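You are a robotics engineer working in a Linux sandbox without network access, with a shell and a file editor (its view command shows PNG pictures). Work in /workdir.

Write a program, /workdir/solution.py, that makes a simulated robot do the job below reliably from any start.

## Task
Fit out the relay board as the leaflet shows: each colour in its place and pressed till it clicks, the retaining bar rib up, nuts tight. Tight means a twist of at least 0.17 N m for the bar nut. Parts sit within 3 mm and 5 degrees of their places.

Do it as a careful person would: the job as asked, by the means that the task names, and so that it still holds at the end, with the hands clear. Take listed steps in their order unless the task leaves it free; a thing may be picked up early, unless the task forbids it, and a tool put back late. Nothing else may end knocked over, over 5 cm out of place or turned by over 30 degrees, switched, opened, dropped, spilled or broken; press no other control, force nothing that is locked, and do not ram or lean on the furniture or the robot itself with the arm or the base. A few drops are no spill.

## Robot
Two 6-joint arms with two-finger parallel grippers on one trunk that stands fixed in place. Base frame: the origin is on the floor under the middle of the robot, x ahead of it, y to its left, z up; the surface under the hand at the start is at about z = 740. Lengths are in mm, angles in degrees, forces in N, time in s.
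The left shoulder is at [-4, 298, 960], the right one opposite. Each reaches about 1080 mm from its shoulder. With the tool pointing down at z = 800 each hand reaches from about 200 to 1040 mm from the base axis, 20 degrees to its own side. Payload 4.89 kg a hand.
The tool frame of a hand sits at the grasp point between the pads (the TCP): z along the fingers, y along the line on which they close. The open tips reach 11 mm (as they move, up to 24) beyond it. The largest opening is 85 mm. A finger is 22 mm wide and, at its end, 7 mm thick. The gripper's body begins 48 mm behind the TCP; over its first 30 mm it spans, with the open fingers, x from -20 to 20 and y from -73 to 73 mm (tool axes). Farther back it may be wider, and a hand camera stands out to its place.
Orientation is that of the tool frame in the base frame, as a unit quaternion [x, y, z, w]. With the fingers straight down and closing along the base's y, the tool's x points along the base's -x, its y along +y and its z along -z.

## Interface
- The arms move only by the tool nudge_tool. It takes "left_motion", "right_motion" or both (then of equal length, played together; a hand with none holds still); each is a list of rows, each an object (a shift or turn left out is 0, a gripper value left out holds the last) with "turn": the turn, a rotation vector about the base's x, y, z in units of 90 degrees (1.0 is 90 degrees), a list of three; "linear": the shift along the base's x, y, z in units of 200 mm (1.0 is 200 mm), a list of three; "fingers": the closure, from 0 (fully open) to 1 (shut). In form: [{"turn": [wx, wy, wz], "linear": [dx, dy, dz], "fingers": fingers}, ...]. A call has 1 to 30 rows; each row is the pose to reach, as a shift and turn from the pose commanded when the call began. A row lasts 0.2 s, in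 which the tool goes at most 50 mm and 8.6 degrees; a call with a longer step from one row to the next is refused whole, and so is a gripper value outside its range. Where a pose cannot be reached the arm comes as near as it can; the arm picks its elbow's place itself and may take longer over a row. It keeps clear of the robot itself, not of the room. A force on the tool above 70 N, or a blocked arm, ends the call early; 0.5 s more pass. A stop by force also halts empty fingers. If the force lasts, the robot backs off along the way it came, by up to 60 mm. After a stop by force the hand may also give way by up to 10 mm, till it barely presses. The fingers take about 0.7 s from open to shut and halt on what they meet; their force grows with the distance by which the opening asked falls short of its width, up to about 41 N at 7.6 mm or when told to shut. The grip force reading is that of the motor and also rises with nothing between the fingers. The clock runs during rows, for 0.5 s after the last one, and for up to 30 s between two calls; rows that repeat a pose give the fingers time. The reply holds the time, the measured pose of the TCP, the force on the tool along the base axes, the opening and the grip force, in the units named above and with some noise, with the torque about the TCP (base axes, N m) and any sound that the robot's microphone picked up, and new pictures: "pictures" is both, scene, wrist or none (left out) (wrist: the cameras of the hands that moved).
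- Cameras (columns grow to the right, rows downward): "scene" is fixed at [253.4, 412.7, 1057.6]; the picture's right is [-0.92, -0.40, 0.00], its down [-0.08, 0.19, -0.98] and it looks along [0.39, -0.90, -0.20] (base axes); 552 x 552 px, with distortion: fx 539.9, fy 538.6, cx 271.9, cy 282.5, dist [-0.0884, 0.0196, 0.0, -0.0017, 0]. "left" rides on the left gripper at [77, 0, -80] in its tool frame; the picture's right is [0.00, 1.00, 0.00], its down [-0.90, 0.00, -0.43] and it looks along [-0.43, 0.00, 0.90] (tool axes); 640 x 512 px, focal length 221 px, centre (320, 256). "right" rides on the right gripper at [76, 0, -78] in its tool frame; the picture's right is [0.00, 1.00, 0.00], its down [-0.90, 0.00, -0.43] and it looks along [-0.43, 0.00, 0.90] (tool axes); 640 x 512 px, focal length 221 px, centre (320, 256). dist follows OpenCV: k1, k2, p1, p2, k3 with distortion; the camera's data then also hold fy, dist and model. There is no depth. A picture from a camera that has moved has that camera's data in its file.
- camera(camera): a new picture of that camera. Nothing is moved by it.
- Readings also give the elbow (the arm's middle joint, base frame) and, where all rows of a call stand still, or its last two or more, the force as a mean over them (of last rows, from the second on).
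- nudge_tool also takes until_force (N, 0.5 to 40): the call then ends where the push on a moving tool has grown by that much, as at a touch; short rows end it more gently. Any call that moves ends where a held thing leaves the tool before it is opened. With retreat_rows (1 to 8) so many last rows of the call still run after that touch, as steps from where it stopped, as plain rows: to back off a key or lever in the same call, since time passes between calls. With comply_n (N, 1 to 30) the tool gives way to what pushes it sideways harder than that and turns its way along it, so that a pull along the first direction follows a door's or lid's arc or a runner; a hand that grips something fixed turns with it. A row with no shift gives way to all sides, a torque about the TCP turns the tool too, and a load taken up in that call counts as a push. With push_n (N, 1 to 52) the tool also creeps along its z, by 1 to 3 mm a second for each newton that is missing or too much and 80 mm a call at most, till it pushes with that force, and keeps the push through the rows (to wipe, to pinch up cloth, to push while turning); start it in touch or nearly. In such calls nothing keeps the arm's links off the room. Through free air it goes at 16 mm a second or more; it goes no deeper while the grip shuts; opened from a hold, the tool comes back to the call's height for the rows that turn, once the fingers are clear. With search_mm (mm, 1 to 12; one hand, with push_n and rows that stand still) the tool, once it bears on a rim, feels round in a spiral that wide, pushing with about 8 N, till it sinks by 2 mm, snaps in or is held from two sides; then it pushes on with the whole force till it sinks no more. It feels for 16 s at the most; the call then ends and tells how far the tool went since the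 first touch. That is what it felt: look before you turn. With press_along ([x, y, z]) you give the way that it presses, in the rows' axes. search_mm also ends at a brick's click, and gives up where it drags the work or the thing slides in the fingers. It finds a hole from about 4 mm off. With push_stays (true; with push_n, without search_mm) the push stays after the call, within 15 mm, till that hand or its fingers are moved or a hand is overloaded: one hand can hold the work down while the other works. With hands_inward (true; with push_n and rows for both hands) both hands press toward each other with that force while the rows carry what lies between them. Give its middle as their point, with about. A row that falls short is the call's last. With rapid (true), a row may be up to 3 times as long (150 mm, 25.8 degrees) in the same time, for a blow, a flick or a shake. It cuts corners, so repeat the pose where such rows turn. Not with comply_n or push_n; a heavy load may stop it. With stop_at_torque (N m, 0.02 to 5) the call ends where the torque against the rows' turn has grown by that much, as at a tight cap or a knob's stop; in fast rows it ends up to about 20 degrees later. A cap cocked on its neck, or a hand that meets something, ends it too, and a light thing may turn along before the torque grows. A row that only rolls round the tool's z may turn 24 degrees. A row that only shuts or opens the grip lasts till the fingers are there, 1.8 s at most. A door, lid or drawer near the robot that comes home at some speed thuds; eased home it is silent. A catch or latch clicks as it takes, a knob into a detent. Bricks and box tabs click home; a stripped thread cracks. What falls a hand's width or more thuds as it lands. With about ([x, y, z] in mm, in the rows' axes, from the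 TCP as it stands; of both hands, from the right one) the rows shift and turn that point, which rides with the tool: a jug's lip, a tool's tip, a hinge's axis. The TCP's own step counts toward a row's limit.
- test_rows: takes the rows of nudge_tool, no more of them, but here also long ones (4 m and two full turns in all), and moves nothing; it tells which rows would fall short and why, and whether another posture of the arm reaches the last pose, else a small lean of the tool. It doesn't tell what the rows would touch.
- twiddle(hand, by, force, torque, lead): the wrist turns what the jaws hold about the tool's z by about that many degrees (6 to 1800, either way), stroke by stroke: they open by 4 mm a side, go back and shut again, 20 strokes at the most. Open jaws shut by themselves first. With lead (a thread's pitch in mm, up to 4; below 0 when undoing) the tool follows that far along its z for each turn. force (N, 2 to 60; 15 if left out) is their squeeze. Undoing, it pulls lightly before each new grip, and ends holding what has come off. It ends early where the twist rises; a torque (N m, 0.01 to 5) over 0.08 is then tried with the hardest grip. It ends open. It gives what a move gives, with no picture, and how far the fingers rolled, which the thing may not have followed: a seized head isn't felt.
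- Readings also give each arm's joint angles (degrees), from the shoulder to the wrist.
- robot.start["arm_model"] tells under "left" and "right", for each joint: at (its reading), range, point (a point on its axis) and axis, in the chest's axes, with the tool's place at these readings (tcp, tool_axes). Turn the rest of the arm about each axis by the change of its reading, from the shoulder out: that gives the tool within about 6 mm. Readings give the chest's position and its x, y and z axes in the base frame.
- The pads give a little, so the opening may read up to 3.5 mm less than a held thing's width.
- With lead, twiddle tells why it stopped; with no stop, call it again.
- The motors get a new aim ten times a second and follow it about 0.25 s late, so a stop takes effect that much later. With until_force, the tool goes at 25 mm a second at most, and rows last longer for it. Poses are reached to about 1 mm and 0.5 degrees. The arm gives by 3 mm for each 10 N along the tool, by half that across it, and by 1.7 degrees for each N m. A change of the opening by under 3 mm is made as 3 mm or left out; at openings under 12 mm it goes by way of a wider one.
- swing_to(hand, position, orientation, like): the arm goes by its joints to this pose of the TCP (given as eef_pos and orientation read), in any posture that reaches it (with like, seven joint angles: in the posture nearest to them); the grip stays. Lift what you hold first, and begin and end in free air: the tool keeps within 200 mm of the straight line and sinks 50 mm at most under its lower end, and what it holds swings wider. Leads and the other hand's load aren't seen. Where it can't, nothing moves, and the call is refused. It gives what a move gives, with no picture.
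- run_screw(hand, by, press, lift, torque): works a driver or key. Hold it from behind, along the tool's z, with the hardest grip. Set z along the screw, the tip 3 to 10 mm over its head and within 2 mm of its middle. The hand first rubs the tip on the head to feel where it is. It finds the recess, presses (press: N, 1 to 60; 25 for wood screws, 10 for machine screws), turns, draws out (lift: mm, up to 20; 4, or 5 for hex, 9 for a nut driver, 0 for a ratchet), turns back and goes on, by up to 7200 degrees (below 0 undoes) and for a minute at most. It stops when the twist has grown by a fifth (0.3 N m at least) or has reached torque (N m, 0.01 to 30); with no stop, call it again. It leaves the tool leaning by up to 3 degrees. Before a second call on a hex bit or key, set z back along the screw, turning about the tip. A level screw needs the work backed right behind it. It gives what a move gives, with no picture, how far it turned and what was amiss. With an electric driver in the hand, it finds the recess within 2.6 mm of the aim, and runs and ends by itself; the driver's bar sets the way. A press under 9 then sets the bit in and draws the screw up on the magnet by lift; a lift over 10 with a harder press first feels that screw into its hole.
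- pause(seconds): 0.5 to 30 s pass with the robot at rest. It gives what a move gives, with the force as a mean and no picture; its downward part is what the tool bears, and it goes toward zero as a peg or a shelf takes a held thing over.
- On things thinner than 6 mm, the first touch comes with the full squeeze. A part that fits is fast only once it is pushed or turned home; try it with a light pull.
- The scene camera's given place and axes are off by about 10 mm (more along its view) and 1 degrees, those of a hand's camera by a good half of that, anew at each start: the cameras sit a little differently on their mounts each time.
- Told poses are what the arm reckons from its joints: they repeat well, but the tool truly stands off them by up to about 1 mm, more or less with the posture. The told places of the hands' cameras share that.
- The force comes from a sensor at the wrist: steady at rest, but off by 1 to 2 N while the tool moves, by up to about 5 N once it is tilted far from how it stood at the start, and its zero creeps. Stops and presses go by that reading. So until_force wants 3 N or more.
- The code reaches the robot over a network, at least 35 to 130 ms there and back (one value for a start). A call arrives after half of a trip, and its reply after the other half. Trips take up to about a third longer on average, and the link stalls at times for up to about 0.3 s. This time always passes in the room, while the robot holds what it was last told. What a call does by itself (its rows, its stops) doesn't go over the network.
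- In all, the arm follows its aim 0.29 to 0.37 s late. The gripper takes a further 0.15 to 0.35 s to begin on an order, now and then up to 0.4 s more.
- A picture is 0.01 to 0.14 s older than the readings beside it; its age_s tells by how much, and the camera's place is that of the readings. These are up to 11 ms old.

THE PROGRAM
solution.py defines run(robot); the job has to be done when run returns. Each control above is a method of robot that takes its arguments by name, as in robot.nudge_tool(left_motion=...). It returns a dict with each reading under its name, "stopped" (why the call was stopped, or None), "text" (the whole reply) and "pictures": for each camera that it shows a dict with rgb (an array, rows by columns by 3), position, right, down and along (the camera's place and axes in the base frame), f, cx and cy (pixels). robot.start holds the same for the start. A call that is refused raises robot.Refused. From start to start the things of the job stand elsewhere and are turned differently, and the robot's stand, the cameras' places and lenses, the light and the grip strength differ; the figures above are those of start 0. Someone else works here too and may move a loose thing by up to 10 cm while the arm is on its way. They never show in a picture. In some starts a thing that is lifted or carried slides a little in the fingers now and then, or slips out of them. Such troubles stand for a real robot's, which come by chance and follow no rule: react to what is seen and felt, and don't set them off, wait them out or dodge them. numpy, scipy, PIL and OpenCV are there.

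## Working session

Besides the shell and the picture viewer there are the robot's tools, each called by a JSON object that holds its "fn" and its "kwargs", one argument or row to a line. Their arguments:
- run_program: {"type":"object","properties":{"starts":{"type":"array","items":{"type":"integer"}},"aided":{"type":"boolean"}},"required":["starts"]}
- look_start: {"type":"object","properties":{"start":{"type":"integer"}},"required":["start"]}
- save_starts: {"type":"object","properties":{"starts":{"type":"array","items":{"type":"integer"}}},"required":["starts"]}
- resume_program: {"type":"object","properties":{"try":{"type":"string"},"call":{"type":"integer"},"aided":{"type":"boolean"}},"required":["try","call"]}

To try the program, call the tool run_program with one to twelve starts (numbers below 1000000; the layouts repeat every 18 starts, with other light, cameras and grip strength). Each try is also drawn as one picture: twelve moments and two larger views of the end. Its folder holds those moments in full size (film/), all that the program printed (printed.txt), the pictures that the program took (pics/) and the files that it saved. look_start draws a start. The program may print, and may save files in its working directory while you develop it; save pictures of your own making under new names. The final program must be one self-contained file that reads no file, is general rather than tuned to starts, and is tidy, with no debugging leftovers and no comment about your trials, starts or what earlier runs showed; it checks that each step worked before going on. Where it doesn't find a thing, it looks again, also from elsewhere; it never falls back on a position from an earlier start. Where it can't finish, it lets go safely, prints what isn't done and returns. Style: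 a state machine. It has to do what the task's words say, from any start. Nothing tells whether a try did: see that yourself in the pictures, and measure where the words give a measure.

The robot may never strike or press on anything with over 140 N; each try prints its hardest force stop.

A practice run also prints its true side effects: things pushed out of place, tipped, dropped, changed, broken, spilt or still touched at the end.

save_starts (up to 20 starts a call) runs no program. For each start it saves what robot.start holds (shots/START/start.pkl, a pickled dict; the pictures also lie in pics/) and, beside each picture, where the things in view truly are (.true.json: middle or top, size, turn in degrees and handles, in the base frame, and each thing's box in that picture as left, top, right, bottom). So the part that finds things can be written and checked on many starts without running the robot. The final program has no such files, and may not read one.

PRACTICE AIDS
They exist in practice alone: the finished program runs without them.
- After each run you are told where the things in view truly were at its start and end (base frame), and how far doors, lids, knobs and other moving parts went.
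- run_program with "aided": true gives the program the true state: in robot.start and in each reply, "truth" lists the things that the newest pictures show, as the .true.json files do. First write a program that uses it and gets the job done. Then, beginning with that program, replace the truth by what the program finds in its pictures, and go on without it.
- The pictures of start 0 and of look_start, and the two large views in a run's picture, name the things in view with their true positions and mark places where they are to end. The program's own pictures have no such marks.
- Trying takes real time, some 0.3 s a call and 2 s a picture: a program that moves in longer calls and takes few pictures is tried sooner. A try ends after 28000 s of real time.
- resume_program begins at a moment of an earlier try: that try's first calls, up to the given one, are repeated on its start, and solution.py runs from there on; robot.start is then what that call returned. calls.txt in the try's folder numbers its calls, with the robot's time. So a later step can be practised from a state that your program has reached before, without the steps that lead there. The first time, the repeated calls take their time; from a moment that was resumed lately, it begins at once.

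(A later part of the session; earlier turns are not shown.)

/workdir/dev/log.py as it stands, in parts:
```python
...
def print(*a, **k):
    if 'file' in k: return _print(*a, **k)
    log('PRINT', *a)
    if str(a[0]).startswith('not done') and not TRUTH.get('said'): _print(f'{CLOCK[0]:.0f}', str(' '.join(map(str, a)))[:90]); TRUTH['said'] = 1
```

View /workdir/runs/045_start380/film.png

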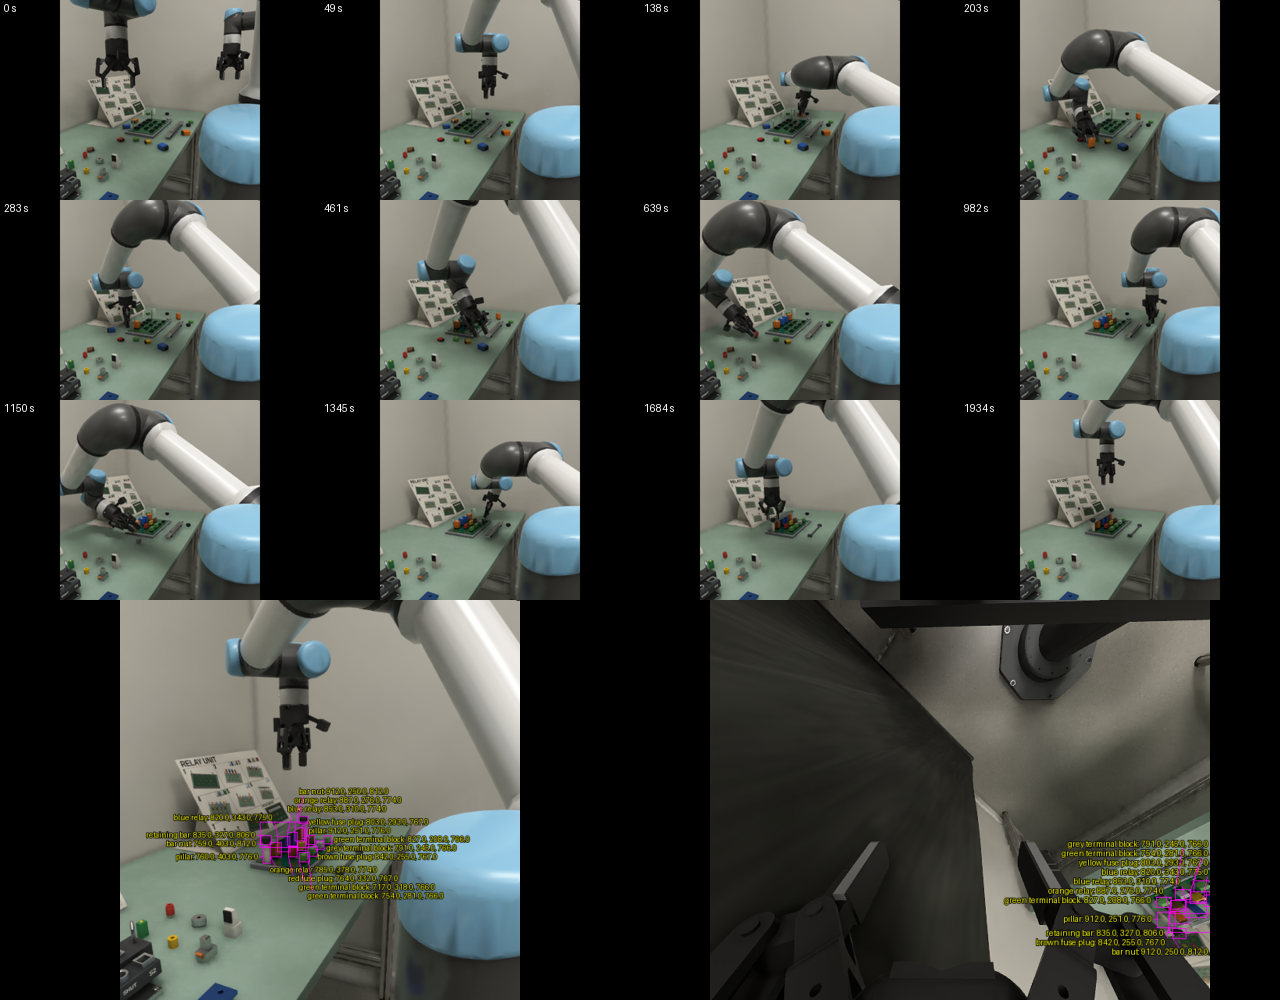

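```bash
cd /workdir; md5sum solution.py bak/solution_15.py; wc -l solution.py; ls runs | tail -20; cat runs/045_start380/printed.txt; sed -n 95,125p runs/045_start380/calls.txt | cut -c1-260
```

```text
e218c3c3a2b6d0a51ae83bbfbfdb702b  solution.py
e218c3c3a2b6d0a51ae83bbfbfdb702b  bak/solution_15.py
2401 solution.py
043_start365
043_start366
043_start367
043_start368
044_start369
044_start370
044_start371
044_start372
044_start373
044_start374
044_start375
044_start376
045_start377
045_start378
045_start379
045_start380
045_start381
045_start382
045_start383
045_start384
find_board: the board is not plain to see yet
done: orange relay in K1
take: the fingers shut to 0 mm, not on the blue relay
done: blue relay in K2
done: blue relay in K3
done: orange relay in K4
done: red fuse in F1
done: yellow fuse in F2
done: brown fuse in F3
done: green terminal in X1
done: green terminal in X2
done: grey terminal in X3
done: green terminal in X4
done: white pillar on the left stud
done: white pillar on the right stud
done: metal bar on the pillars
done: black nut on the left stud
set_down: a move was stopped: stopped in row 7 (left hand): the held thing left the tool; the commanded pose is now the measured one
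done: black nut on the right stud
95 344.6 s nudge_tool
96 346.5 s nudge_tool
97 348.7 s nudge_tool
98 354.1 s nudge_tool
99 356.8 s nudge_tool
100 359.6 s nudge_tool
101 364.6 s nudge_tool
102 366.2 s nudge_tool
103 367.9 s nudge_tool
104 372.9 s nudge_tool
105 377.4 s nudge_tool
106 383.9 s nudge_tool
107 391.8 s nudge_tool
108 393.6 s nudge_tool
109 397.7 s nudge_tool
110 399.6 s nudge_tool
111 401.7 s nudge_tool
112 404.6 s nudge_tool
113 407.3 s nudge_tool
114 417.2 s nudge_tool
115 418.5 s nudge_tool
116 435.7 s nudge_tool
117 436.6 s nudge_tool
118 440.1 s nudge_tool
119 442.0 s nudge_tool
120 443.7 s nudge_tool
121 445.5 s nudge_tool
122 448.0 s nudge_tool
123 450.4 s nudge_tool
124 453.0 s nudge_tool
125 454.3 s nudge_tool
```

```bash
cd /workdir; sed -n 1,420p solution.py
```

```text
"""Fit out the relay board as its leaflet shows.

One arm does the job and the other is parked.  The board is found first and serves to calibrate
the hand camera.  The table is then surveyed, and a state machine takes the leaflet's steps in
their order: look at the part, stand it up on a free spot if it needs that, take it from above,
fit it, and check the result.  Lengths are in mm and angles in degrees; poses are 4 x 4 matrices.
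"""
import collections
import functools
import itertools
import math
from dataclasses import dataclass, field, replace
from typing import NamedTuple

import cv2
import numpy as np
from scipy import ndimage
from scipy.optimize import least_squares
from scipy.spatial.transform import Rotation


# ---------------------------------------------------------------------------------- geometry

X, Y, Z = np.eye(3)


class Trouble(Exception):
    """A step did not work."""


def shift(x=0.0, y=0.0, z=0.0):
    """Pure translations; the arguments broadcast."""
    offset = np.stack(np.broadcast_arrays(x, y, z), -1)
    pose = np.tile(np.eye(4), offset.shape[:-1] + (1, 1))
    pose[..., :3, 3] = offset
    return pose


def spin(vector):
    """Pure rotations from rotation vectors."""
    vector = np.asarray(vector, float)
    pose = np.tile(np.eye(4), vector.shape[:-1] + (1, 1))
    matrix = Rotation.from_rotvec(vector.reshape(-1, 3), degrees=True).as_matrix()
    pose[..., :3, :3] = matrix.reshape(vector.shape[:-1] + (3, 3))
    return pose


def turn(axis, angle):
    """Pure rotations about one axis; the angle broadcasts."""
    return spin(np.asarray(angle, float)[..., None] * axis)


def frame(x_axis, y_axis, z_axis, origin):
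    pose = shift(*np.moveaxis(np.asarray(origin, float), -1, 0))
    pose[..., :3, :3] = np.stack([x_axis, y_axis, z_axis], -1)
    return pose


def invert(pose):
    return np.linalg.inv(pose)


def place(pose, points):
    """Points (n x 3) carried by one pose or by a stack of poses."""
    return points @ np.swapaxes(pose[..., :3, :3], -1, -2) + pose[..., None, :3, 3]


def origin(pose):
    return pose[..., :3, 3]


def heading(pose):
    return np.degrees(np.arctan2(pose[..., 1, 0], pose[..., 0, 0]))


def turn_between(first, second):
    """The rotation vector that leads from one pose to the other."""
    return Rotation.from_matrix(second[:3, :3] @ first[:3, :3].T).as_rotvec(degrees=True)


def wrap(angle):
    return (angle + 180) % 360 - 180


def length(vectors):
    return np.linalg.norm(vectors, axis=-1)


def unit(vectors):
    return vectors / np.maximum(length(vectors)[..., None], 1e-9)


def dot(first, second):
    return (first * second).sum(-1)


def grid(*axes):
    """Every combination of the given values, as one array for each axis."""
    return [axis.ravel() for axis in np.meshgrid(*axes, indexing='ij')]


def in_batches(function, size, *arrays):
    """A function's values for long arrays, worked out so many at a time to spare memory."""
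    batches = [np.array_split(array, len(array) // size + 1) for array in arrays]
    return np.concatenate([function(*batch) for batch in zip(*batches)])


def rectangle(half_x, half_y, z=0.0):
    return np.array([[-half_x, -half_y, z], [half_x, -half_y, z],
                     [half_x, half_y, z], [-half_x, half_y, z]])


def circle(radius, z=0.0, sides=20):
    angles = np.arange(sides) * 2 * np.pi / sides
    return np.c_[radius * np.cos(angles), radius * np.sin(angles), np.full(sides, z)]


def skin(first, second, spacing):
    """Points all over the convex solid that lies between two matching outlines."""
    def line(a, b):
        return np.linspace(a, b, math.ceil(length(b - a).max() / spacing) + 1)

    patches = [line(line(first[k - 1], first[k]), np.linspace(
        second[k - 1], second[k], len(line(first[k - 1], first[k])))) for k in range(len(first))]
    for outline in (first, second):
        rim = np.vstack([line(outline[k - 1], outline[k]) for k in range(len(outline))])
        patches.append(line(rim, np.broadcast_to(outline.mean(0), rim.shape)))
    points = np.vstack([patch.reshape(-1, 3) for patch in patches])
    return points[np.unique(np.round(points / (0.6 * spacing)), axis=0, return_index=True)[1]]


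DOWN = turn(Y, 180.0)


# -------------------------------------------------------------------------------------- arms

FULL_OPENING = 85.0
SHOULDER_BULK = ((0, 153), (260, 230))   # balls that the wrist keeps out of: how far down, and radius


def tip_reach(opening):
    """How far the fingertips reach beyond the TCP; the fingers ride on 57.5 mm links."""
    return math.sqrt(57.5 ** 2 - (opening / 2 - 5.7) ** 2) - 33.2


def finger_solids(opening):
    """The pads and their backs, each as the two outlines that it lies between."""
    inner, tip = opening / 2, tip_reach(opening)

    def section(half_x, near, far, z):
        return rectangle(half_x, (far - near) / 2, z) + Y * (inner + (near + far) / 2)

    solids = [(section(11, 0, 7.5, tip), section(11, 0, 7.5, tip - 38)),
              (section(8, 5, 8, tip - 14), section(13.5, 2, 20, tip - 42))]
    return solids + [(a * [1, -1, 1], b * [1, -1, 1]) for a, b in solids]


def body_solids(opening):
    """The finger links, the gripper's body and the plug of its lead."""
    inner, tip = opening / 2, tip_reach(opening)
    link = (rectangle(19.5, 15.5, tip - 41) + Y * (inner + 16.5), rectangle(19.5, 30, -90) + Y * 39)
    return [link, (link[0] * [1, -1, 1], link[1] * [1, -1, 1]),
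            (rectangle(20, 30, -48), rectangle(30, 36, -78)),
            (circle(39, -78, 12), circle(40, -150, 12)),
            (rectangle(14, 15, -82) - 43 * X, rectangle(14, 15, -122) - 43 * X)]


def camera_solid():
    """The hand camera's case, with room for how differently it may sit."""
    seat = shift(77, 0, -80) @ turn(Y, -25.5)
    return place(seat, rectangle(15, 15, 2)), place(seat, rectangle(15, 15, -38))


@functools.cache
def hand_points(opening):
    """Points all over the fingers, and all over the rest of the hand."""
    return (np.vstack([skin(*solid, 2.5) for solid in finger_solids(opening)]),
            np.vstack([skin(*solid, 8.0) for solid in body_solids(opening) + [camera_solid()]]))


class Arm:
    """One arm: its kinematics, its last readings and its motion."""

    def __init__(self, robot, hand):
        self.robot, self.hand = robot, hand
        model = robot.start['arm_model'][hand]
        points, axes = np.array(model['point']), np.array(model['axis'])
        self.chest = frame(*np.array(robot.start['chest axes']), robot.start['chest position'])
        self.side = 1.0 if hand == 'right' else -1.0
        self.shoulder = place(self.chest, points[:1])[0]
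        self.upper_arm = length(np.cross(points[3] - points[1], axes[1]))
        self.forearm = length(np.cross(points[4] - points[3], axes[1]))
        self.wrist_width = (points[5] - points[4]) @ axes[1]
        self.wrist_length = length(np.cross(points[6] - points[5], axes[6]))
        self.tool_length = (np.array(model['tcp']) - points[5]) @ np.array(model['tool_axes'][2])
        self.offset = (points[5] - points[0]) @ axes[1]
        self.limits = np.array(model['range'])[[0, 1, 3, 4, 5, 6]] + [3.0, -3.0]
        self.limits[2, 0], self.limits[4] = -20.0, (22.0, 146.0)
        self.missed = []         # poses that the arm has fallen short of
        self.heard_snap = False
        self.read(robot.start)
        picture = robot.start['pictures'][hand]
        camera = frame(picture['right'], picture['down'], picture['along'], picture['position'])
        self.told_mount = invert(self.pose) @ camera
        self.mount = self.told_mount.copy()

    # readings

    def read(self, reply):
        self.reply = reply
        self.pose = shift(*reply[self.hand + '_eef_pos'])
        self.pose[:3, :3] = Rotation.from_quat(reply[self.hand + '_orientation']).as_matrix()
        self.opening = reply[self.hand + '_opening']
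        self.heard_snap |= any(line.startswith('heard') and 'snap' in line
                               for line in reply.get('text', '').splitlines())
        return reply

    def view(self):
        """The hand camera's picture in the last reply."""
        picture = self.reply['pictures'][self.hand]
        axes = np.c_[picture['right'], picture['down'], picture['along']]
        tool = self.pose.copy()
        tool[:3, :3] = Rotation.from_matrix(axes @ self.told_mount[:3, :3].T).as_matrix()
        return View(picture, tool, self.mount, self.opening)

    # kinematics

    def wrist_axes(self, position, direction):
        """The wrist's centre, the axis of the pitch joints and the axis of joint 5."""
        centre = position - self.tool_length * direction
        out = centre - self.shoulder
        radius = np.maximum(length(out[..., :2]), abs(self.offset) + 1)
        bearing = np.arctan2(out[..., 1], out[..., 0]) - np.arcsin(self.offset / radius)
        pitch_axis = np.stack([-np.sin(bearing), np.cos(bearing), 0 * bearing], -1)
        return centre, pitch_axis, unit(np.cross(pitch_axis, direction))

    def solve(self, pose, slack=0.0):
        """Joint angles, whether the arm can take them, and points along the links.  Poses that are
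        only passed through are given some slack, so that there is a way back from any pose."""
        direction = pose[..., :3, 2]
        centre, pitch_axis, back = self.wrist_axes(origin(pose), direction)
        ahead = np.cross(pitch_axis, Z)
        wrist_2 = centre + self.wrist_length * back
        wrist_1 = wrist_2 - self.wrist_width * pitch_axis
        out, up = dot(wrist_1 - self.shoulder, ahead), (wrist_1 - self.shoulder)[..., 2]
        cosine = (out ** 2 + up ** 2 - self.upper_arm ** 2 - self.forearm ** 2) / (
            2 * self.upper_arm * self.forearm)
        bend = np.arccos(np.clip(cosine, -1, 1))
        lift = np.arctan2(out, up) - np.arctan2(
            self.forearm * np.sin(bend), self.upper_arm + self.forearm * np.cos(bend))
        roll = np.arctan2(dot(np.cross(back, pose[..., :3, 0]), direction),
                          dot(back, pose[..., :3, 0]))
        joints = np.degrees(np.stack([
            self.side * np.arctan2(ahead[..., 1], ahead[..., 0]), lift, bend,
            lift + bend + np.arctan2(-back[..., 2], -dot(back, ahead)),
            np.arccos(np.clip(self.side * dot(pitch_axis, direction), -1, 1)),
            self.side * roll], -1))
        elbow = wrist_1 - self.forearm * (np.sin(lift + bend)[..., None] * ahead
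                                          + np.cos(lift + bend)[..., None] * Z)
        ends = [(elbow, wrist_1 + 25 * unit(wrist_1 - elbow), 9),
                (wrist_1 - 45 * self.side * pitch_axis, wrist_2, 5),
                (wrist_2 + 30 * back, centre - 10 * back, 5),
                (centre - 45 * direction, centre + 70 * direction, 4)]
        links = np.concatenate([np.linspace(*link, axis=-2) for link in ends], -2)
        good = (((joints > self.limits[:, 0] - slack) & (joints < self.limits[:, 1] + slack)).all(-1)
                & (np.hypot(out, up) < self.upper_arm + self.forearm - 1 + slack))
        for drop, radius in SHOULDER_BULK:
            good &= length(links[..., 9:, :] - self.shoulder + drop * Z).min(-1) > radius - slack
        for missed in () if slack else self.missed:
            good &= (abs(pose - missed)[..., :3, :] > [0.2, 0.2, 0.2, 40]).any((-1, -2))
        return joints, good, links

    def blend(self, first, second, fractions):
        """Poses between two poses: straight for the TCP, and even for the last joint."""
        t = np.asarray(fractions, float)[:, None]
        position = origin(first) * (1 - t) + origin(second) * t
        axis = np.cross(first[:3, 2], second[:3, 2])
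        angle = math.degrees(math.atan2(length(axis), first[:3, 2] @ second[:3, 2]))
        direction = turn(unit(axis), angle * t[:, 0])[:, :3, :3] @ first[:3, 2]
        rolls = self.solve(np.array([first, second]))[0][:, 5]
        roll = np.radians(self.side * (rolls[0] * (1 - t) + rolls[1] * t))
        back = self.wrist_axes(position, direction)[2]
        x_axis = np.cos(roll) * back + np.sin(roll) * np.cross(direction, back)
        return frame(x_axis, np.cross(direction, x_axis), direction, position)

    def trace(self, first, second, step, angle=7.5):
        """The poses after the first up to the second, in steps no longer than those given."""
        fine = self.blend(first, second, np.linspace(0, 1, 13))
        sweep = 12 * max(length(turn_between(a, b)) for a, b in zip(fine, fine[1:]))
        count = max(math.ceil(max(length(origin(second) - origin(first)) / step, sweep / angle)), 1)
        return self.blend(first, second, np.arange(1, count + 1) / count)

    # motion

    def call(self, poses, fingers=None, **options):
        """One call of nudge_tool; the poses count from the pose that was last read."""
        rows = [{'linear': ((origin(pose) - origin(self.pose)) / 200).tolist(),
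                 'turn': (turn_between(self.pose, pose) / 90).tolist()} for pose in poses]
        if fingers is not None:
            rows = [dict(row, fingers=fingers) for row in rows]
        return self.read(self.robot.nudge_tool(**{self.hand + '_motion': rows}, **options))

    def make_sure_of(self, pose):
        if length(origin(self.pose) - origin(pose)) > 9 or length(turn_between(self.pose, pose)) > 6:
            self.missed.append(pose)
            raise Trouble('a move fell short')

    def follow(self, poses, opening=None, look=False):
        """Go through poses, a row for each.  With look, come to rest and return a view."""
        poses = list(poses) + [poses[-1]] * (2 if look else 0)
        fingers = None if opening is None else closure(opening)
        while poses:
            count = len(poses) if len(poses) <= 23 else min(22, len(poses) - 4)
            batch, poses = poses[:count], poses[count:]
            options = {'pictures': 'wrist'} if look and not poses else {}
            reply = self.call(batch, fingers, **options)
            if reply['stopped']:
                raise Trouble('a move was stopped: ' + reply['stopped'])
            self.make_sure_of(batch[-1])
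        return self.view() if look else None

    def move(self, pose, step=12.0, **options):
        """A straight move."""
        return self.follow(self.trace(self.pose, pose, step), **options)

    def set_fingers(self, opening):
        self.call([self.pose] * 3, closure(opening))

    def feel(self, pose, step, force):
        """Go toward a pose until something is met, and tell whether that happened."""
        poses = self.trace(self.pose, pose, max(step, length(origin(pose) - origin(self.pose)) / 29))
        stop = self.call(poses, until_force=force)['stopped']
        if stop and 'force on the tool changed' not in stop:
            raise Trouble('a move was stopped: ' + stop)
        if not stop:
            self.make_sure_of(pose)
        return bool(stop)

    def feel_round(self, width, force):
        """Feel round in a spiral for the way in, and follow it down till a force bears."""
        self.call([self.pose] * 5, push_n=force, press_along=[0, 0, -1], search_mm=width)

    def twiddle(self, angle, torque, lead):
        """Turn a nut stroke by stroke.  Tell whether the twist rose to the torque, and the angle."""
        reply = self.robot.twiddle(hand=self.hand, by=angle, force=15, torque=torque, lead=lead)
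        self.read(reply)
        return 'rose to the torque' in (reply['stopped'] or ''), reply.get('fingers rolled', 0.0)


def closure(opening):
    return float(np.interp(opening, [0, 17.1, 27.9, 42, 63.9, FULL_OPENING],
                           [1, 0.8, 0.67, 0.5, 0.25, 0]))


# ------------------------------------------------------------------------------------- views

def sample(image, pixels, fill=0.0):
    """An image's values at fractional pixels of any shape."""
    flat = pixels.reshape(-1, 2).astype(np.float32)
    padded = np.pad(flat, ((0, 1024 - len(flat) % 1024), (0, 0))).reshape(-1, 1024, 2)
    values = cv2.remap(image, padded, None, cv2.INTER_LINEAR, borderValue=(fill,) * 4)
    return values.reshape(-1, *image.shape[2:])[:len(flat)].reshape(
        pixels.shape[:-1] + image.shape[2:])


def fill_hull(image, pixels, value):
    """Paint the convex hull of fractional pixels."""
    hull = cv2.convexHull(np.round(np.clip(pixels, -5000, 5000) * 16).astype(np.int32))
    cv2.fillConvexPoly(image, hull, value, cv2.LINE_8, 4)


def disc(radius):
    size = 2 * int(round(radius)) + 1
    return cv2.getStructuringElement(cv2.MORPH_ELLIPSE, (size, size))


class View:
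    """A picture from a hand camera, with the pose of the tool that carried it."""

    def __init__(self, picture, tool, mount, opening, palette=None):
        self.pixels = np.asarray(picture['rgb'], np.uint8)
        self.focal = picture['f']
        self.centre = np.array([picture['cx'], picture['cy']]) - 0.5
        self.tool, self.opening, self.palette = tool, opening, palette
        self.ranges = None
        self.set_mount(mount)

    def set_mount(self, mount):
        """Place the camera on the tool, and work out which pixels the hand leaves free."""
        self.camera = self.tool @ mount
        self.eye = origin(self.camera)
        hand = np.zeros(self.pixels.shape[:2], np.uint8)
        for solid in finger_solids(self.opening) + body_solids(self.opening):
            fill_hull(hand, self.project(place(self.tool, np.vstack(solid))), 1)
        self.free = 1 - cv2.dilate(hand, disc(4)).astype(np.float32)

    def project(self, points, camera=None):
        camera = self.camera if camera is None else camera
        local = (points - origin(camera)) @ camera[:3, :3]
        return self.focal * local[..., :2] / np.maximum(local[..., 2:], 1.0) + self.centre

    def hide_behind(self, things):
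        """From now on nothing is seen in or behind these things.  Each is a shape, its pose, and
        whether what lies before it is to be left out as well."""
        ranges, rays = np.full(self.free.shape, 1e4, np.float32), self.rays
        for shape, pose, wholly in things:
            patch = np.zeros(self.free.shape, np.uint8)
            fill_hull(patch, self.project(place(pose, shape.corners)), 1)
            local = place(invert(pose), np.vstack([self.eye, self.eye + rays[patch > 0]]))
            depth = shape.cast(local[0], local[1:])[0]
            depth[np.isfinite(depth) & wholly] = 1
            ranges[patch > 0] = np.minimum(ranges[patch > 0], np.where(depth > 0, depth, 1e4))
        self.ranges = cv2.erode(ranges, disc(1)) - 2

    def sees(self, points):
        pixels = self.project(points)
        seen = sample(self.free, pixels) > 0.99
        if self.ranges is not None:
            seen &= length(points - self.eye) < sample(self.ranges, np.round(pixels))
        return seen
```

```bash
cd /workdir; grep -n "heard_snap" solution.py; grep -n "^class \|^def \|^    def " solution.py | sed -n 150,260p; ls runs/045_start380; cat runs/045_start380/calls.txt | wc -l
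```

```text
200:        self.heard_snap = False
214:        self.heard_snap |= any(line.startswith('heard') and 'snap' in line
2257:        arm.heard_snap = False
2263:            if entered or arm.heard_snap:
2268:        if not entered and not arm.heard_snap:
2271:        self.part.fitted = arm.heard_snap
2282:            if arm.heard_snap:
2284:        part.fitted = met and arm.heard_snap
1461:    def costs(some):
1470:def admitted(costs, admits, limit=1):
1481:def hover(tools, height=HOVER):
1489:class Plan:
1500:    def opening(self):
1504:class Planner:
1507:    def __init__(self, arm, space, kind):
1510:    def takes(self, tools, width, room):
1520:    def plan(self, pose, goal, rooms):
1530:    def direct(self, pose, goal, room):
1541:    def fitting_pose(self, goal, grip, start):
1553:    def tipping(self, pose, room):
1567:    def askew(self, pose):
1579:    def by_way_of_table(self, pose, rest, room):
1609:    def spot(self, rest, grip, width, start):
1639:class Part:
1647:    def __str__(self):
1651:    def middle(self):
1654:    def offset(self, pose):
1660:def blind_space(board, arm):
1671:class Bench:
1674:    def __init__(self, arm, board):
1682:    def table(self):
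1686:    def level(self):
1690:    def resting(self):
1694:    def loose(self):
1699:    def outline(self, part, margin):
1702:    def around(self, spot, radius):
1705:    def known_heights(self, without=()):
1714:    def other_heights(self):
1724:    def space(self, without=()):
1731:    def ground(self):
1740:    def planner(self, part, without=()):
1743:    def draw_map(self, views):
1749:    def notice(self, *views):
1757:    def notice_touch(self):
1770:    def missing(self):
1775:    def vacant(self, where):
1782:    def enrol(self, part, where):
1787:    def take_stock(self, views):
1799:    def retrieve(self, views, kind, colour, where, doubt):
1815:    def screen(self, views, colour, subject=None):
1823:    def forget(self, part):
1831:    def pick_up(self, part):
1836:    def put_down(self, pose):
1842:    def go(self, pose, opening=None, load=None, look=True):
1853:    def look_at(self, target, distance, yaw=0.0, pitch=0.0):
1866:    def look_round(self, target, distance):
1871:    def look_over(self, yaw=0.0):
1889:class Job:
1892:    def __init__(self, robot):
1902:    def run(self):
1916:    def after_setback(self, state):
1923:    def step(self):
1927:    def goal(self):
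1931:    def doubt(self):
1936:    def holding(self):
1940:    def held_pose(self):
1944:    def height(self):
1948:    def above_target(self, height):
1954:    def find_board(self):
1964:    def look_about(self):
1975:    def park_other_arm(self):
1986:    def confirm_board(self):
1998:    def calibrate_camera(self):
2014:    def map_table(self):
2026:    def feel_table(self):
2045:    def choose(self):
2070:    def adopt(self, part, goal, rooms, away_from=None):
2082:    def make_room(self):
2098:    def study(self):
2124:    def search(self):
2150:    def approach(self):
2173:    def tip_over(self):
2186:    def take(self):
2210:    def carry(self):
2222:    def make_sure_of_hold(self):
2226:    def set_down(self):
2239:    def let_go(self, pose, gap):
2246:    def lower_to_entry(self):
2254:    def plug_in(self):
2274:    def press_home(self):
2290:    def slip_on(self):
2308:    def start_nut(self):
2319:    def tighten(self):
2335:    def check(self):
2351:    def tick_off(self):
2360:    def recover(self):
2376:    def put_aside(self):
2388:    def withdraw(self):
2400:def run(robot):
calls.txt
film
film.png
pics
printed.txt
solution.py
531
```

```bash
cd /workdir; sed -n 1880,2401p solution.py
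```

```text
OUTLOOKS = ((25, 0), (20, 25), (20, -25), (35, 0), (5, 0))   # pitch and yaw to seek the board with
SEARCH_WIDTHS = (3, 5)   # of the spirals in which a way in is felt for
PLUG_PUSHES = (20, 30, 40)       # N, tried in turn till a plug has snapped in
NUT_LEAD, NUT_THREAD = 1.0, 6.0  # how far a nut goes in one turn, and in all
NUT_TORQUE = 0.33        # N m asked of the wrist, which leaves well over the 0.17 that is due
SETBACKS, STATES = 14, 200       # allowed for each step


class Job:
    """Each state is a method that does its share and returns the next state, or None."""

    def __init__(self, robot):
        self.robot = robot
        self.arms = [Arm(robot, hand) for hand in ('right', 'left')]
        self.overviews = [arm.view() for arm in self.arms]
        self.ruled_out = []      # places that seemed to hold what was sought, and did not
        self.views = []
        self.todo = leaflet()
        self.bench = self.arm = self.part = self.plan = None
        self.setbacks = self.vain_searches = self.states = 0

    def run(self):
        state = self.find_board
        while state:
            self.states += 1
            if self.setbacks > SETBACKS or self.states > STATES:
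                state = self.withdraw
            try:
                state = state()
            except Exception as trouble:     # a refused call or any other fault is a setback too
                print(f'{state.__name__}: {trouble}')
                state = self.after_setback(state)
        for step in self.todo:
            print('not done:', step)

    def after_setback(self, state):
        self.setbacks += 1
        if state == self.withdraw:
            return None
        return self.recover if self.bench and self.bench.parts else self.look_about

    @property
    def step(self):
        return self.todo[0]

    @property
    def goal(self):
        return self.bench.board @ self.step.place

    @property
    def doubt(self):
        """How far a sighting's rating may fall short; it grows while a part cannot be found."""
        return min(0.2 + 0.07 * self.vain_searches, 0.45)

    @property
    def holding(self):
        return -4 < self.arm.opening - self.plan.width < 2.5

    @property
    def held_pose(self):
        return self.arm.pose @ invert(self.plan.grip)

    @property
    def height(self):
        """How far the held part is above its target."""
        return origin(self.held_pose)[2] - origin(self.plan.target)[2]

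    def above_target(self, height):
        """The pose of the tool that has the held part so far above its target."""
        return shift(z=height) @ self.plan.target @ self.plan.grip

    # getting to know the bench

    def find_board(self):
        """Find the board in the hands' pictures, and take the arm that is nearer to it."""
        board, match = guess_board(self.overviews, (650, 0), 750, TABLE_LEVEL + BOARD_HEIGHT, 5.0)
        if match < max(0.7 - 0.04 * self.setbacks, 0.55):
            raise Trouble('the board is not plain to see yet')
        self.arms.sort(key=lambda arm: length(origin(board) - arm.shoulder))
        self.bench = Bench(self.arm, board @ turn(Z, 180 * (board[:3, 0] @ origin(board) < 0)))
        return self.park_other_arm

    def look_about(self):
        """Look ahead with both hands; one that stands far out to the side is drawn in for that."""
        pitch, yaw = OUTLOOKS[(self.setbacks - 1) % len(OUTLOOKS)]
        level = TABLE_LEVEL + 350
        for arm in self.arms:
            x, y, z = origin(arm.pose)
            arm.move(shift(z=max(level - z, 0)) @ arm.pose, 30)
            outlook = shift(x, np.clip(y, -480, 480), level) @ turn(Z, yaw) @ turn(Y, -pitch) @ DOWN
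            self.overviews.append(arm.move(outlook, 30, look=True))
        return self.find_board

    def park_other_arm(self):
        """Draw the arm that is farther from the board out of the way."""
        idle = self.arms[1]
        for x, y in ((380, 420), (330, 330), (380, 200)):
            parked = shift(x, -y * idle.side, TABLE_LEVEL + 310) @ DOWN
            way = route(idle, blind_space(self.bench.board, idle), idle.pose, parked, [FULL_OPENING])
            if way is not None:
                idle.follow(way)
                break
        return self.confirm_board

    def confirm_board(self):
        """Make sure of the board by its sockets."""
        bench = self.bench
        for yaw in (0, 60, -60):
            for view in bench.look_at(origin(bench.board), 260, yaw):
                board, sockets = board_near(view, bench.board)
                if sockets >= 5:
                    bench.board, self.views = board, [view]
                    return self.calibrate_camera
                self.overviews.append(view)
        raise Trouble('the sockets were not seen')

    def calibrate_camera(self):
        """Find how the camera sits on the hand, by looking at the sockets from all sides."""
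        bench, boards = self.bench, [self.bench.board]
        for yaw, pitch in ((-80, 20), (-140, 0), (0, 22), (0, -20), (80, 20), (130, 0)):
            for view in bench.look_at(origin(bench.board), 205, yaw, pitch):
                board, sockets = best_fit([board_near(view, bench.board),
                                           board_in_view(view, bench.board, 24)])
                if sockets >= 4 and length(turn_between(board, bench.board)) < 5:
                    self.views.append(view)
                    boards.append(board)
        sides = np.array([view.tool[:2, 1] for view in self.views])
        if len(sides) < 4 or (sides @ sides.T).min() > 0.3:
            raise Trouble('the sockets were not seen from enough sides')
        self.arm.mount, bench.board = calibrate(self.views, boards, self.arm.mount)
        return self.map_table

    def map_table(self):
        """Look the table over, feel its level, and find the parts."""
        bench, arm = self.bench, self.arm
        views = self.views + bench.look_over()
        bench.draw_map(views)
        level = self.feel_table() + BOARD_HEIGHT
        arm.mount, bench.board = calibrate(views, [bench.board] * len(views), arm.mount, level)
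        bench.draw_map(views)
        bench.take_stock(views)
        self.views, self.setbacks = [], 0
        return self.choose

    def feel_table(self):
        """The table's level, by a touch of the shut fingers on a bare spot near the board."""
        bench, arm, space = self.bench, self.arm, self.bench.space()
        x, y, yaw = grid(np.arange(-200.0, 180, 10), np.arange(-300.0, 300, 10), (0, 90, -90))
        tools = bench.table @ shift(x, y, tip_reach(0) + 2) @ turn(Z, yaw) @ DOWN
        room, inland = space.room(origin(tools)[:, None])
        costs = np.hypot(x, y) + abs(yaw) / 3 + 300 * ramp(np.minimum(room, inland - 20), 32, 12)
        for k in admitted(costs, lambda some: Planner(arm, space, None).takes(tools[some], 0, ROOMY)):
            bench.go(hover(tools[k]), 1, look=False)
            arm.feel(hover(tools[k], 5), 4, 6)
            met = arm.feel(hover(tools[k], -8), 0.5, 3.5)
            level = origin(arm.pose)[2] - tip_reach(0)
            arm.move(hover(tools[k]))
            if met and abs(level - bench.level) < 4:
                return level
        return bench.level

    # choosing and finding the next part

    def choose(self):
        """Decide which part to take next, and how."""
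        self.part = None
        if not self.todo:
            return self.withdraw
        bench, step = self.bench, self.step
        parts = [part for part in bench.loose if (part.kind, part.colour) == (step.kind, step.colour)]
        parts.sort(key=lambda part: length(part.middle - origin(self.goal)))
        if not parts:
            return self.search
        circuit = footprint(rectangle(*CIRCUIT_HALF))
        on_board = [part for part in bench.loose if (bench.outline(part, 0) & circuit).any()]
        choices = [(part, self.goal if part in parts else None) for part in on_board or parts]
        for part, goal in choices:
            if (part.flat or part.views) and self.adopt(part, goal, (ROOMY, NARROW)):
                return self.approach
            if not part.views:
                self.part = part
                return self.study
        for part, goal in choices:
            if self.adopt(part, goal, (TIGHT,)):
                return self.approach
        self.part = choices[0][0]
        return self.make_room

    def adopt(self, part, goal, rooms, away_from=None):
        """Make a plan for a part, and tell whether there is one."""
        self.part, planner = part, self.bench.planner(part)
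        if away_from:
            planner.space.open_top = planner.space.open_top & ~self.bench.around(away_from.middle, 110)
        for pose in part.kind.readings(part.pose):
            self.plan = planner.plan(pose, goal, rooms)
            if self.plan:
                part.pose = pose
                return True
        return False

    def make_room(self):
        """Free a part that the hand cannot get at: move its neighbours away, or take it askew."""
        bench, hemmed = self.bench, self.part
        zone = bench.around(hemmed.middle, 110)
        near = [part for part in bench.loose
                if part is not hemmed and (bench.outline(part, 0) & zone).any()]
        if not bench.planner(hemmed, near).plan(hemmed.pose, None, (TIGHT,)):
            self.plan = bench.planner(hemmed).askew(hemmed.pose)
            if self.plan:
                return self.approach
        for part in sorted(near, key=lambda part: length(part.middle - hemmed.middle)):
            if self.adopt(part, None, (ROOMY, NARROW, TIGHT), hemmed):
                return self.approach if part.flat or part.views else self.study
        self.part = hemmed
        raise Trouble(f'there is no way to take the {hemmed}')

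    def study(self):
        """Look at the part closely from three sides, and fit it afresh."""
        bench, part, ground = self.bench, self.part, self.bench.ground()
        distance = 240 if part.kind is BAR else 195
        part.views = bench.screen(bench.look_round(part.middle, distance), part.colour)
        if not part.views:
            raise Trouble(f'the {part} cannot be looked at')
        if part.kind is BAR:
            pose, rating = fit_bar(part.views, part.pose, ground)
        else:
            sighting = (part.views, part.kind, part.colour)
            slanted = best_fit([fit_freely(*sighting, part.middle, ground),
                                refine_freely(*sighting, part.pose, 2, 8, ground)])
            pose, rating = best_fit(fit_flat(*sighting, np.r_[spot[:2], bench.level])
                                    for spot in (part.middle, part.kind.middle(slanted[0])))
            on_table = ground.clearance(place(pose, part.kind.shape.probes)) > -1
            part.flat = on_table and rating > slanted[1] - 0.07
            pose, rating = (pose, rating) if part.flat else slanted
        another = any(length(other.middle - part.kind.middle(pose)) < 10
                      for other in bench.loose if other is not part)
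        if another or rating < part.kind.rating - self.doubt:
            self.ruled_out.append(part.middle)
            raise Trouble(f'the {part} is not where it seemed to be')
        part.pose = pose
        return self.choose

    def search(self):
        """Look for a part round where it was last known to be, and then all over the table."""
        bench, lost = self.bench, self.part
        if lost in bench.loose:
            bench.forget(lost)
        sought, self.part = lost or self.step, None
        if not bench.missing()[sought.kind, sought.colour]:
            return self.choose
        where = bench.map.open_top.copy()
        for spot in self.ruled_out[-3:]:
            where &= ~bench.around(spot, 12)
        if lost:
            spot = np.r_[lost.middle[:2], bench.level + BOARD_HEIGHT]
            if bench.retrieve(bench.look_round(spot, 250), lost.kind, lost.colour,
                              where & bench.around(spot, 190), self.doubt):
                return self.choose
        yaw = (0, 50, -50)[self.vain_searches % 3]
        if bench.retrieve(bench.look_over(yaw) + bench.look_round(origin(bench.board), 230),
                          sought.kind, sought.colour, where, self.doubt):
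            return self.choose
        self.vain_searches += 1
        self.ruled_out = []
        raise Trouble(f'the {sought.colour} {sought.kind.name} is not to be seen')

    # handling a part

    def approach(self):
        """Go above the grip, and make sure by a picture that the part lies as it should."""
        bench, part, plan = self.bench, self.part, self.plan
        views = bench.screen([bench.go(hover(part.pose @ plan.grip), plan.opening)], part.colour)
        if part.flat:
            pose, _ = refine_flat(views, part.kind, part.colour, part.pose, 2, 4)
        else:
            pose, _ = refine_freely(views + part.views, part.kind, part.colour, part.pose, 1, 2.5,
                                    bench.ground())
        match, moved = Match(views[0], part.kind, part.colour, pose), part.offset(pose)
        allowance = self.doubt + 0.1 if part.views else 0.1
        unlike = match.share > 0.3 and match(pose) < part.kind.rating - allowance
        if not part.views and (unlike or moved > 4.5):
            return self.study
        if unlike:
            self.ruled_out.append(part.middle)
            raise Trouble(f'the {part} is not where it was')
        tools, part.pose = np.array([part.pose, pose]) @ plan.grip, pose
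        free = bench.planner(part).takes(tools, plan.width, (plan.room[0], TIGHT[1]))
        if moved < 6 and (free[1] or free[0] and moved < 3):
            return self.take if plan.stroke is None else self.tip_over
        return self.choose

    def tip_over(self):
        """Tip the bar, which lies rib down, onto its side with the shut fingers."""
        arm, part, plan = self.arm, self.part, self.plan
        tool = part.pose @ plan.grip
        if arm.feel(hover(tool, 5), 4, 6):
            raise Trouble(f'the fingers met something above the {part}')
        arm.move(hover(tool, 1), 1)
        arm.call(part.pose @ plan.stroke, until_force=20)
        self.bench.pick_up(part)
        self.bench.put_down(plan.target)
        arm.move(hover(arm.pose), 10)
        return self.choose

    def take(self):
        """Come down round the part, shut the fingers and lift."""
        arm, part, plan = self.arm, self.part, self.plan
        tool = part.pose @ plan.grip
        arm.move(hover(tool, HOVER - 8), 6)
        arm.feel(tool, 2.5, 5)
        miss = place(invert(tool), origin(arm.pose)[None])[0]
        if length(miss) > 3.5:
            self.bench.notice_touch()
            raise Trouble(f'the fingers met something beside the {part}')
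        arm.set_fingers(0)
        if part.kind is BAR and arm.opening > plan.width + 2.5:      # they have caught its plate
            arm.set_fingers(plan.opening)
            arm.move(hover(arm.pose, 2))
            arm.set_fingers(0)
        if not self.holding:
            opening = arm.opening
            arm.set_fingers(plan.opening)
            raise Trouble(f'the fingers shut to {opening:.0f} mm, not on the {part}')
        plan.grip = plan.grip @ shift(miss[0], 0, miss[2])
        self.bench.pick_up(part)
        arm.move(hover(tool), 8)
        return self.carry

    def carry(self):
        """Bring the part above its target."""
        part, plan = self.part, self.plan
        height = max(HOVER, self.step.entry + 20) if plan.final else HOVER
        self.bench.go(self.above_target(height), load=place(invert(plan.grip), part.kind.shape.surface),
                      look=False)
        self.make_sure_of_hold()
        if not plan.final:
            return self.set_down
        fittings = {NUT: self.start_nut, PILLAR: self.slip_on, BAR: self.slip_on}
        return fittings.get(part.kind, self.plug_in)

    def make_sure_of_hold(self):
        if not self.holding:
            raise Trouble(f'the {self.part} has left the fingers')

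    def set_down(self):
        """Lower the part till it touches the table, and let go."""
        for height, step, force in ((8, 4, 6), (-6, 0.5, 3), (-20, 0.5, 3)):
            if self.arm.feel(self.above_target(height), step, force):
                break
        if self.height > 14:
            raise Trouble('the spot on the table is not free')
        square = abs(self.plan.rest[2, :3]).max() > 0.999
        as_planned = abs(self.height) < 3.5 and not self.setbacks
        self.let_go(self.plan.target, ROOMY[0])
        self.part.flat = square and as_planned and self.part.kind is not BAR
        return self.choose

    def let_go(self, pose, gap):
        self.arm.set_fingers(self.plan.width + 2 * gap)
        self.bench.put_down(pose)
        self.arm.move(hover(self.arm.pose), 10)

    # fitting a part

    def lower_to_entry(self):
        """Lower the part from above its socket or stud till it meets that, or is a little way in."""
        arm, entry = self.arm, self.step.entry
        if self.height < entry + 5:
            arm.move(shift(z=entry + 8 - self.height) @ arm.pose, 5)
        if not arm.feel(self.above_target(entry + 6), 4, 6):
            arm.feel(self.above_target(entry - 8), 0.6, 4)

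    def plug_in(self):
        """Feel a plug into its socket, hold it upright there and push it in."""
        arm = self.arm
        arm.heard_snap = False
        for width in SEARCH_WIDTHS:
            self.lower_to_entry()
            arm.feel_round(width, 8)
            self.make_sure_of_hold()
            entered = self.height < RIM_HEIGHT - 1.8
            if entered or arm.heard_snap:
                break
        upright = shift(*origin(self.held_pose) - origin(self.plan.target)) @ self.above_target(0)
        arm.move(upright)
        arm.feel(shift(z=-35) @ upright, 1.2, PLUG_PUSHES[0] + 4)
        if not entered and not arm.heard_snap:
            raise Trouble(f'the {self.step} did not go in')
        self.let_go(self.plan.target, IN_SOCKET[0])
        self.part.fitted = arm.heard_snap
        return self.press_home

    def press_home(self):
        """Press on a plug's top with the shut fingers, so that it has snapped in and sits square."""
        arm, part, grip = self.arm, self.part, self.plan.grip
        top = part.pose @ shift(*Z * (part.kind.size[2] + tip_reach(0)) - origin(grip)) @ grip
        arm.set_fingers(1)
        met = arm.feel(shift(z=6) @ top, 4, 6) or arm.feel(shift(z=-4) @ top, 0.8, 4)
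        for force in PLUG_PUSHES if met else ():
            arm.feel(shift(z=-32) @ top, 1.1, force)
            if arm.heard_snap:
                break
        part.fitted = met and arm.heard_snap
        arm.move(shift(z=35) @ top)
        if not part.fitted:
            raise Trouble(f'the {self.step} did not snap in')
        return self.check

    def slip_on(self):
        """Feel a pillar or the bar over the studs, and push it down to its seat."""
        arm, entry = self.arm, self.step.entry
        for width in SEARCH_WIDTHS:
            self.lower_to_entry()
            if self.height < entry - 7:
                arm.feel(self.above_target(-2), 2, 4)
            if self.height > 1.5:
                arm.feel_round(width, 12)
            if 1.5 < self.height < entry - 4:
                arm.feel(shift(z=-self.height - 20) @ arm.pose, 1.2, 22)
            self.make_sure_of_hold()
            if self.height < 2.5:
                self.let_go(self.plan.target, IN_SOCKET[0])
                self.part.fitted = True
                return self.check
        raise Trouble(f'the {self.step} did not go down')

    def start_nut(self):
        """Feel a nut onto its stud, where it sinks as far as its thread begins."""
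        for width in SEARCH_WIDTHS:
            self.lower_to_entry()
            if self.height > self.step.entry - 4:
                self.arm.feel_round(width, 8)
            self.make_sure_of_hold()
            if self.height < self.step.entry - 3:
                return self.tighten
        raise Trouble(f'the {self.step} did not go on')

    def tighten(self):
        """Run the nut down its stud until the twist rises; take it off again if it will not seat."""
        arm = self.arm
        tight, run_down = False, 0.0
        while not tight and run_down < 1.7 * NUT_THREAD:
            tight, angle = arm.twiddle(1080, NUT_TORQUE, NUT_LEAD)
            run_down += max(angle, 90) / 360 * NUT_LEAD
        if tight and (run_down > NUT_THREAD - 1 or self.height < 1.5):
            self.let_go(self.plan.target, IN_SOCKET[0] + 2)
            self.part.fitted = True
            return self.check
        for _ in range(4):
            if not self.holding:
                arm.twiddle(-1080, 2 * NUT_TORQUE, -NUT_LEAD)
        raise Trouble(f'the {self.step} did not seat')

    def check(self):
        """Make sure by pictures that the part stays in its place."""
        bench, part = self.bench, self.part

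        def in_place(views):
            pose, rating = refine_flat(bench.screen(views, part.colour, part), part.kind, part.colour,
                                       part.pose, 1, 0, 5)
            return rating > 0.5 and part.offset(pose) < 5

        view = self.arm.move(self.arm.pose, look=True)
        bench.notice(view)
        if not in_place([view]) and not in_place(bench.look_round(part.middle, 210)):
            part.fitted = False
            raise Trouble(f'the {self.step} has not stayed there')
        return self.tick_off

    def tick_off(self):
        """Count the step as done."""
        print('done:', self.todo.pop(0))
        self.ruled_out, self.arm.missed = [], []
        self.setbacks = self.vain_searches = self.states = 0
        return self.choose

    # setbacks

    def recover(self):
        """Back off after a setback, and go on from how things are then."""
        bench, arm = self.bench, self.arm
        arm.read(self.robot.pause(seconds=1))
        if bench.held and not self.holding:
            self.part.pose = self.held_pose
            bench.forget(self.part)
        rises = np.arange(8, bench.level + 115 - origin(arm.pose)[2], 8)
        way = list(itertools.takewhile(lambda pose: arm.solve(pose)[1],
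                                       (hover(arm.pose, rise) for rise in rises)))
        if way:
            arm.follow(way)
        if self.part and self.part.fitted:
            return self.tick_off
        return self.put_aside if bench.held else self.search if self.todo else self.withdraw

    def put_aside(self):
        """Find a spot on the table for a part that cannot go where it was meant to."""
        bench, part, plan = self.bench, self.part, self.plan
        if not plan.final:
            taken = footprint(place(invert(bench.table) @ plan.target, part.kind.shape.corners), 15)
            bench.map.heights[taken] = PILLAR.size[2]
        target = bench.planner(part).spot(plan.rest, plan.grip, plan.width, self.arm.pose)
        if target is None:
            raise Trouble(f'there is no spot for the {part}')
        plan.target, plan.final = target, False
        return self.carry

    def withdraw(self):
        """Let go of anything that is still held, on whatever is below it, and take the hand away."""
        bench, arm = self.bench, self.arm
        if bench is None:
            return None
        if bench.held:
            arm.feel(shift(z=bench.level - origin(arm.pose)[2]) @ arm.pose, 4, 4)
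            self.let_go(self.held_pose, NARROW[0])
        bench.look_at(origin(bench.board), 330)
        return None


def run(robot):
    Job(robot).run()
```

```bash
cd /workdir; cat > solution.py <<'EOF'
import json
def run(robot):
    def show(r, tag):
        print('==', tag, r.get('left_eef_pos'), r.get('left_opening'), r.get('left_contact_force'), r.get('stopped'))
        for l in r.get('text', '').splitlines():
            if 'heard' in l: print(l)
        for t in r.get('truth', []) or []:
            s = json.dumps(t, default=str)
            if 'relay' in s: print(s[:420])
    show(robot.start, 'start')
    show(robot.camera(camera='left'), 'cam')
    def down(mm, step, force):
        n = int(mm / step)
        return robot.nudge_tool(left_motion=[{'linear': [0, 0, -step * (k + 1) / 200]} for k in range(n)], until_force=force)
    show(down(30, 3, 5), 'near')
    show(down(20, 0.8, 4), 'touch')
    show(down(30, 1.1, 38), 'press')
    show(robot.nudge_tool(left_motion=[{'linear': [0, 0, 10 * (k + 1) / 200]} for k in range(5)], pictures='wrist'), 'up')
EOF
```

```text
(no output)
```

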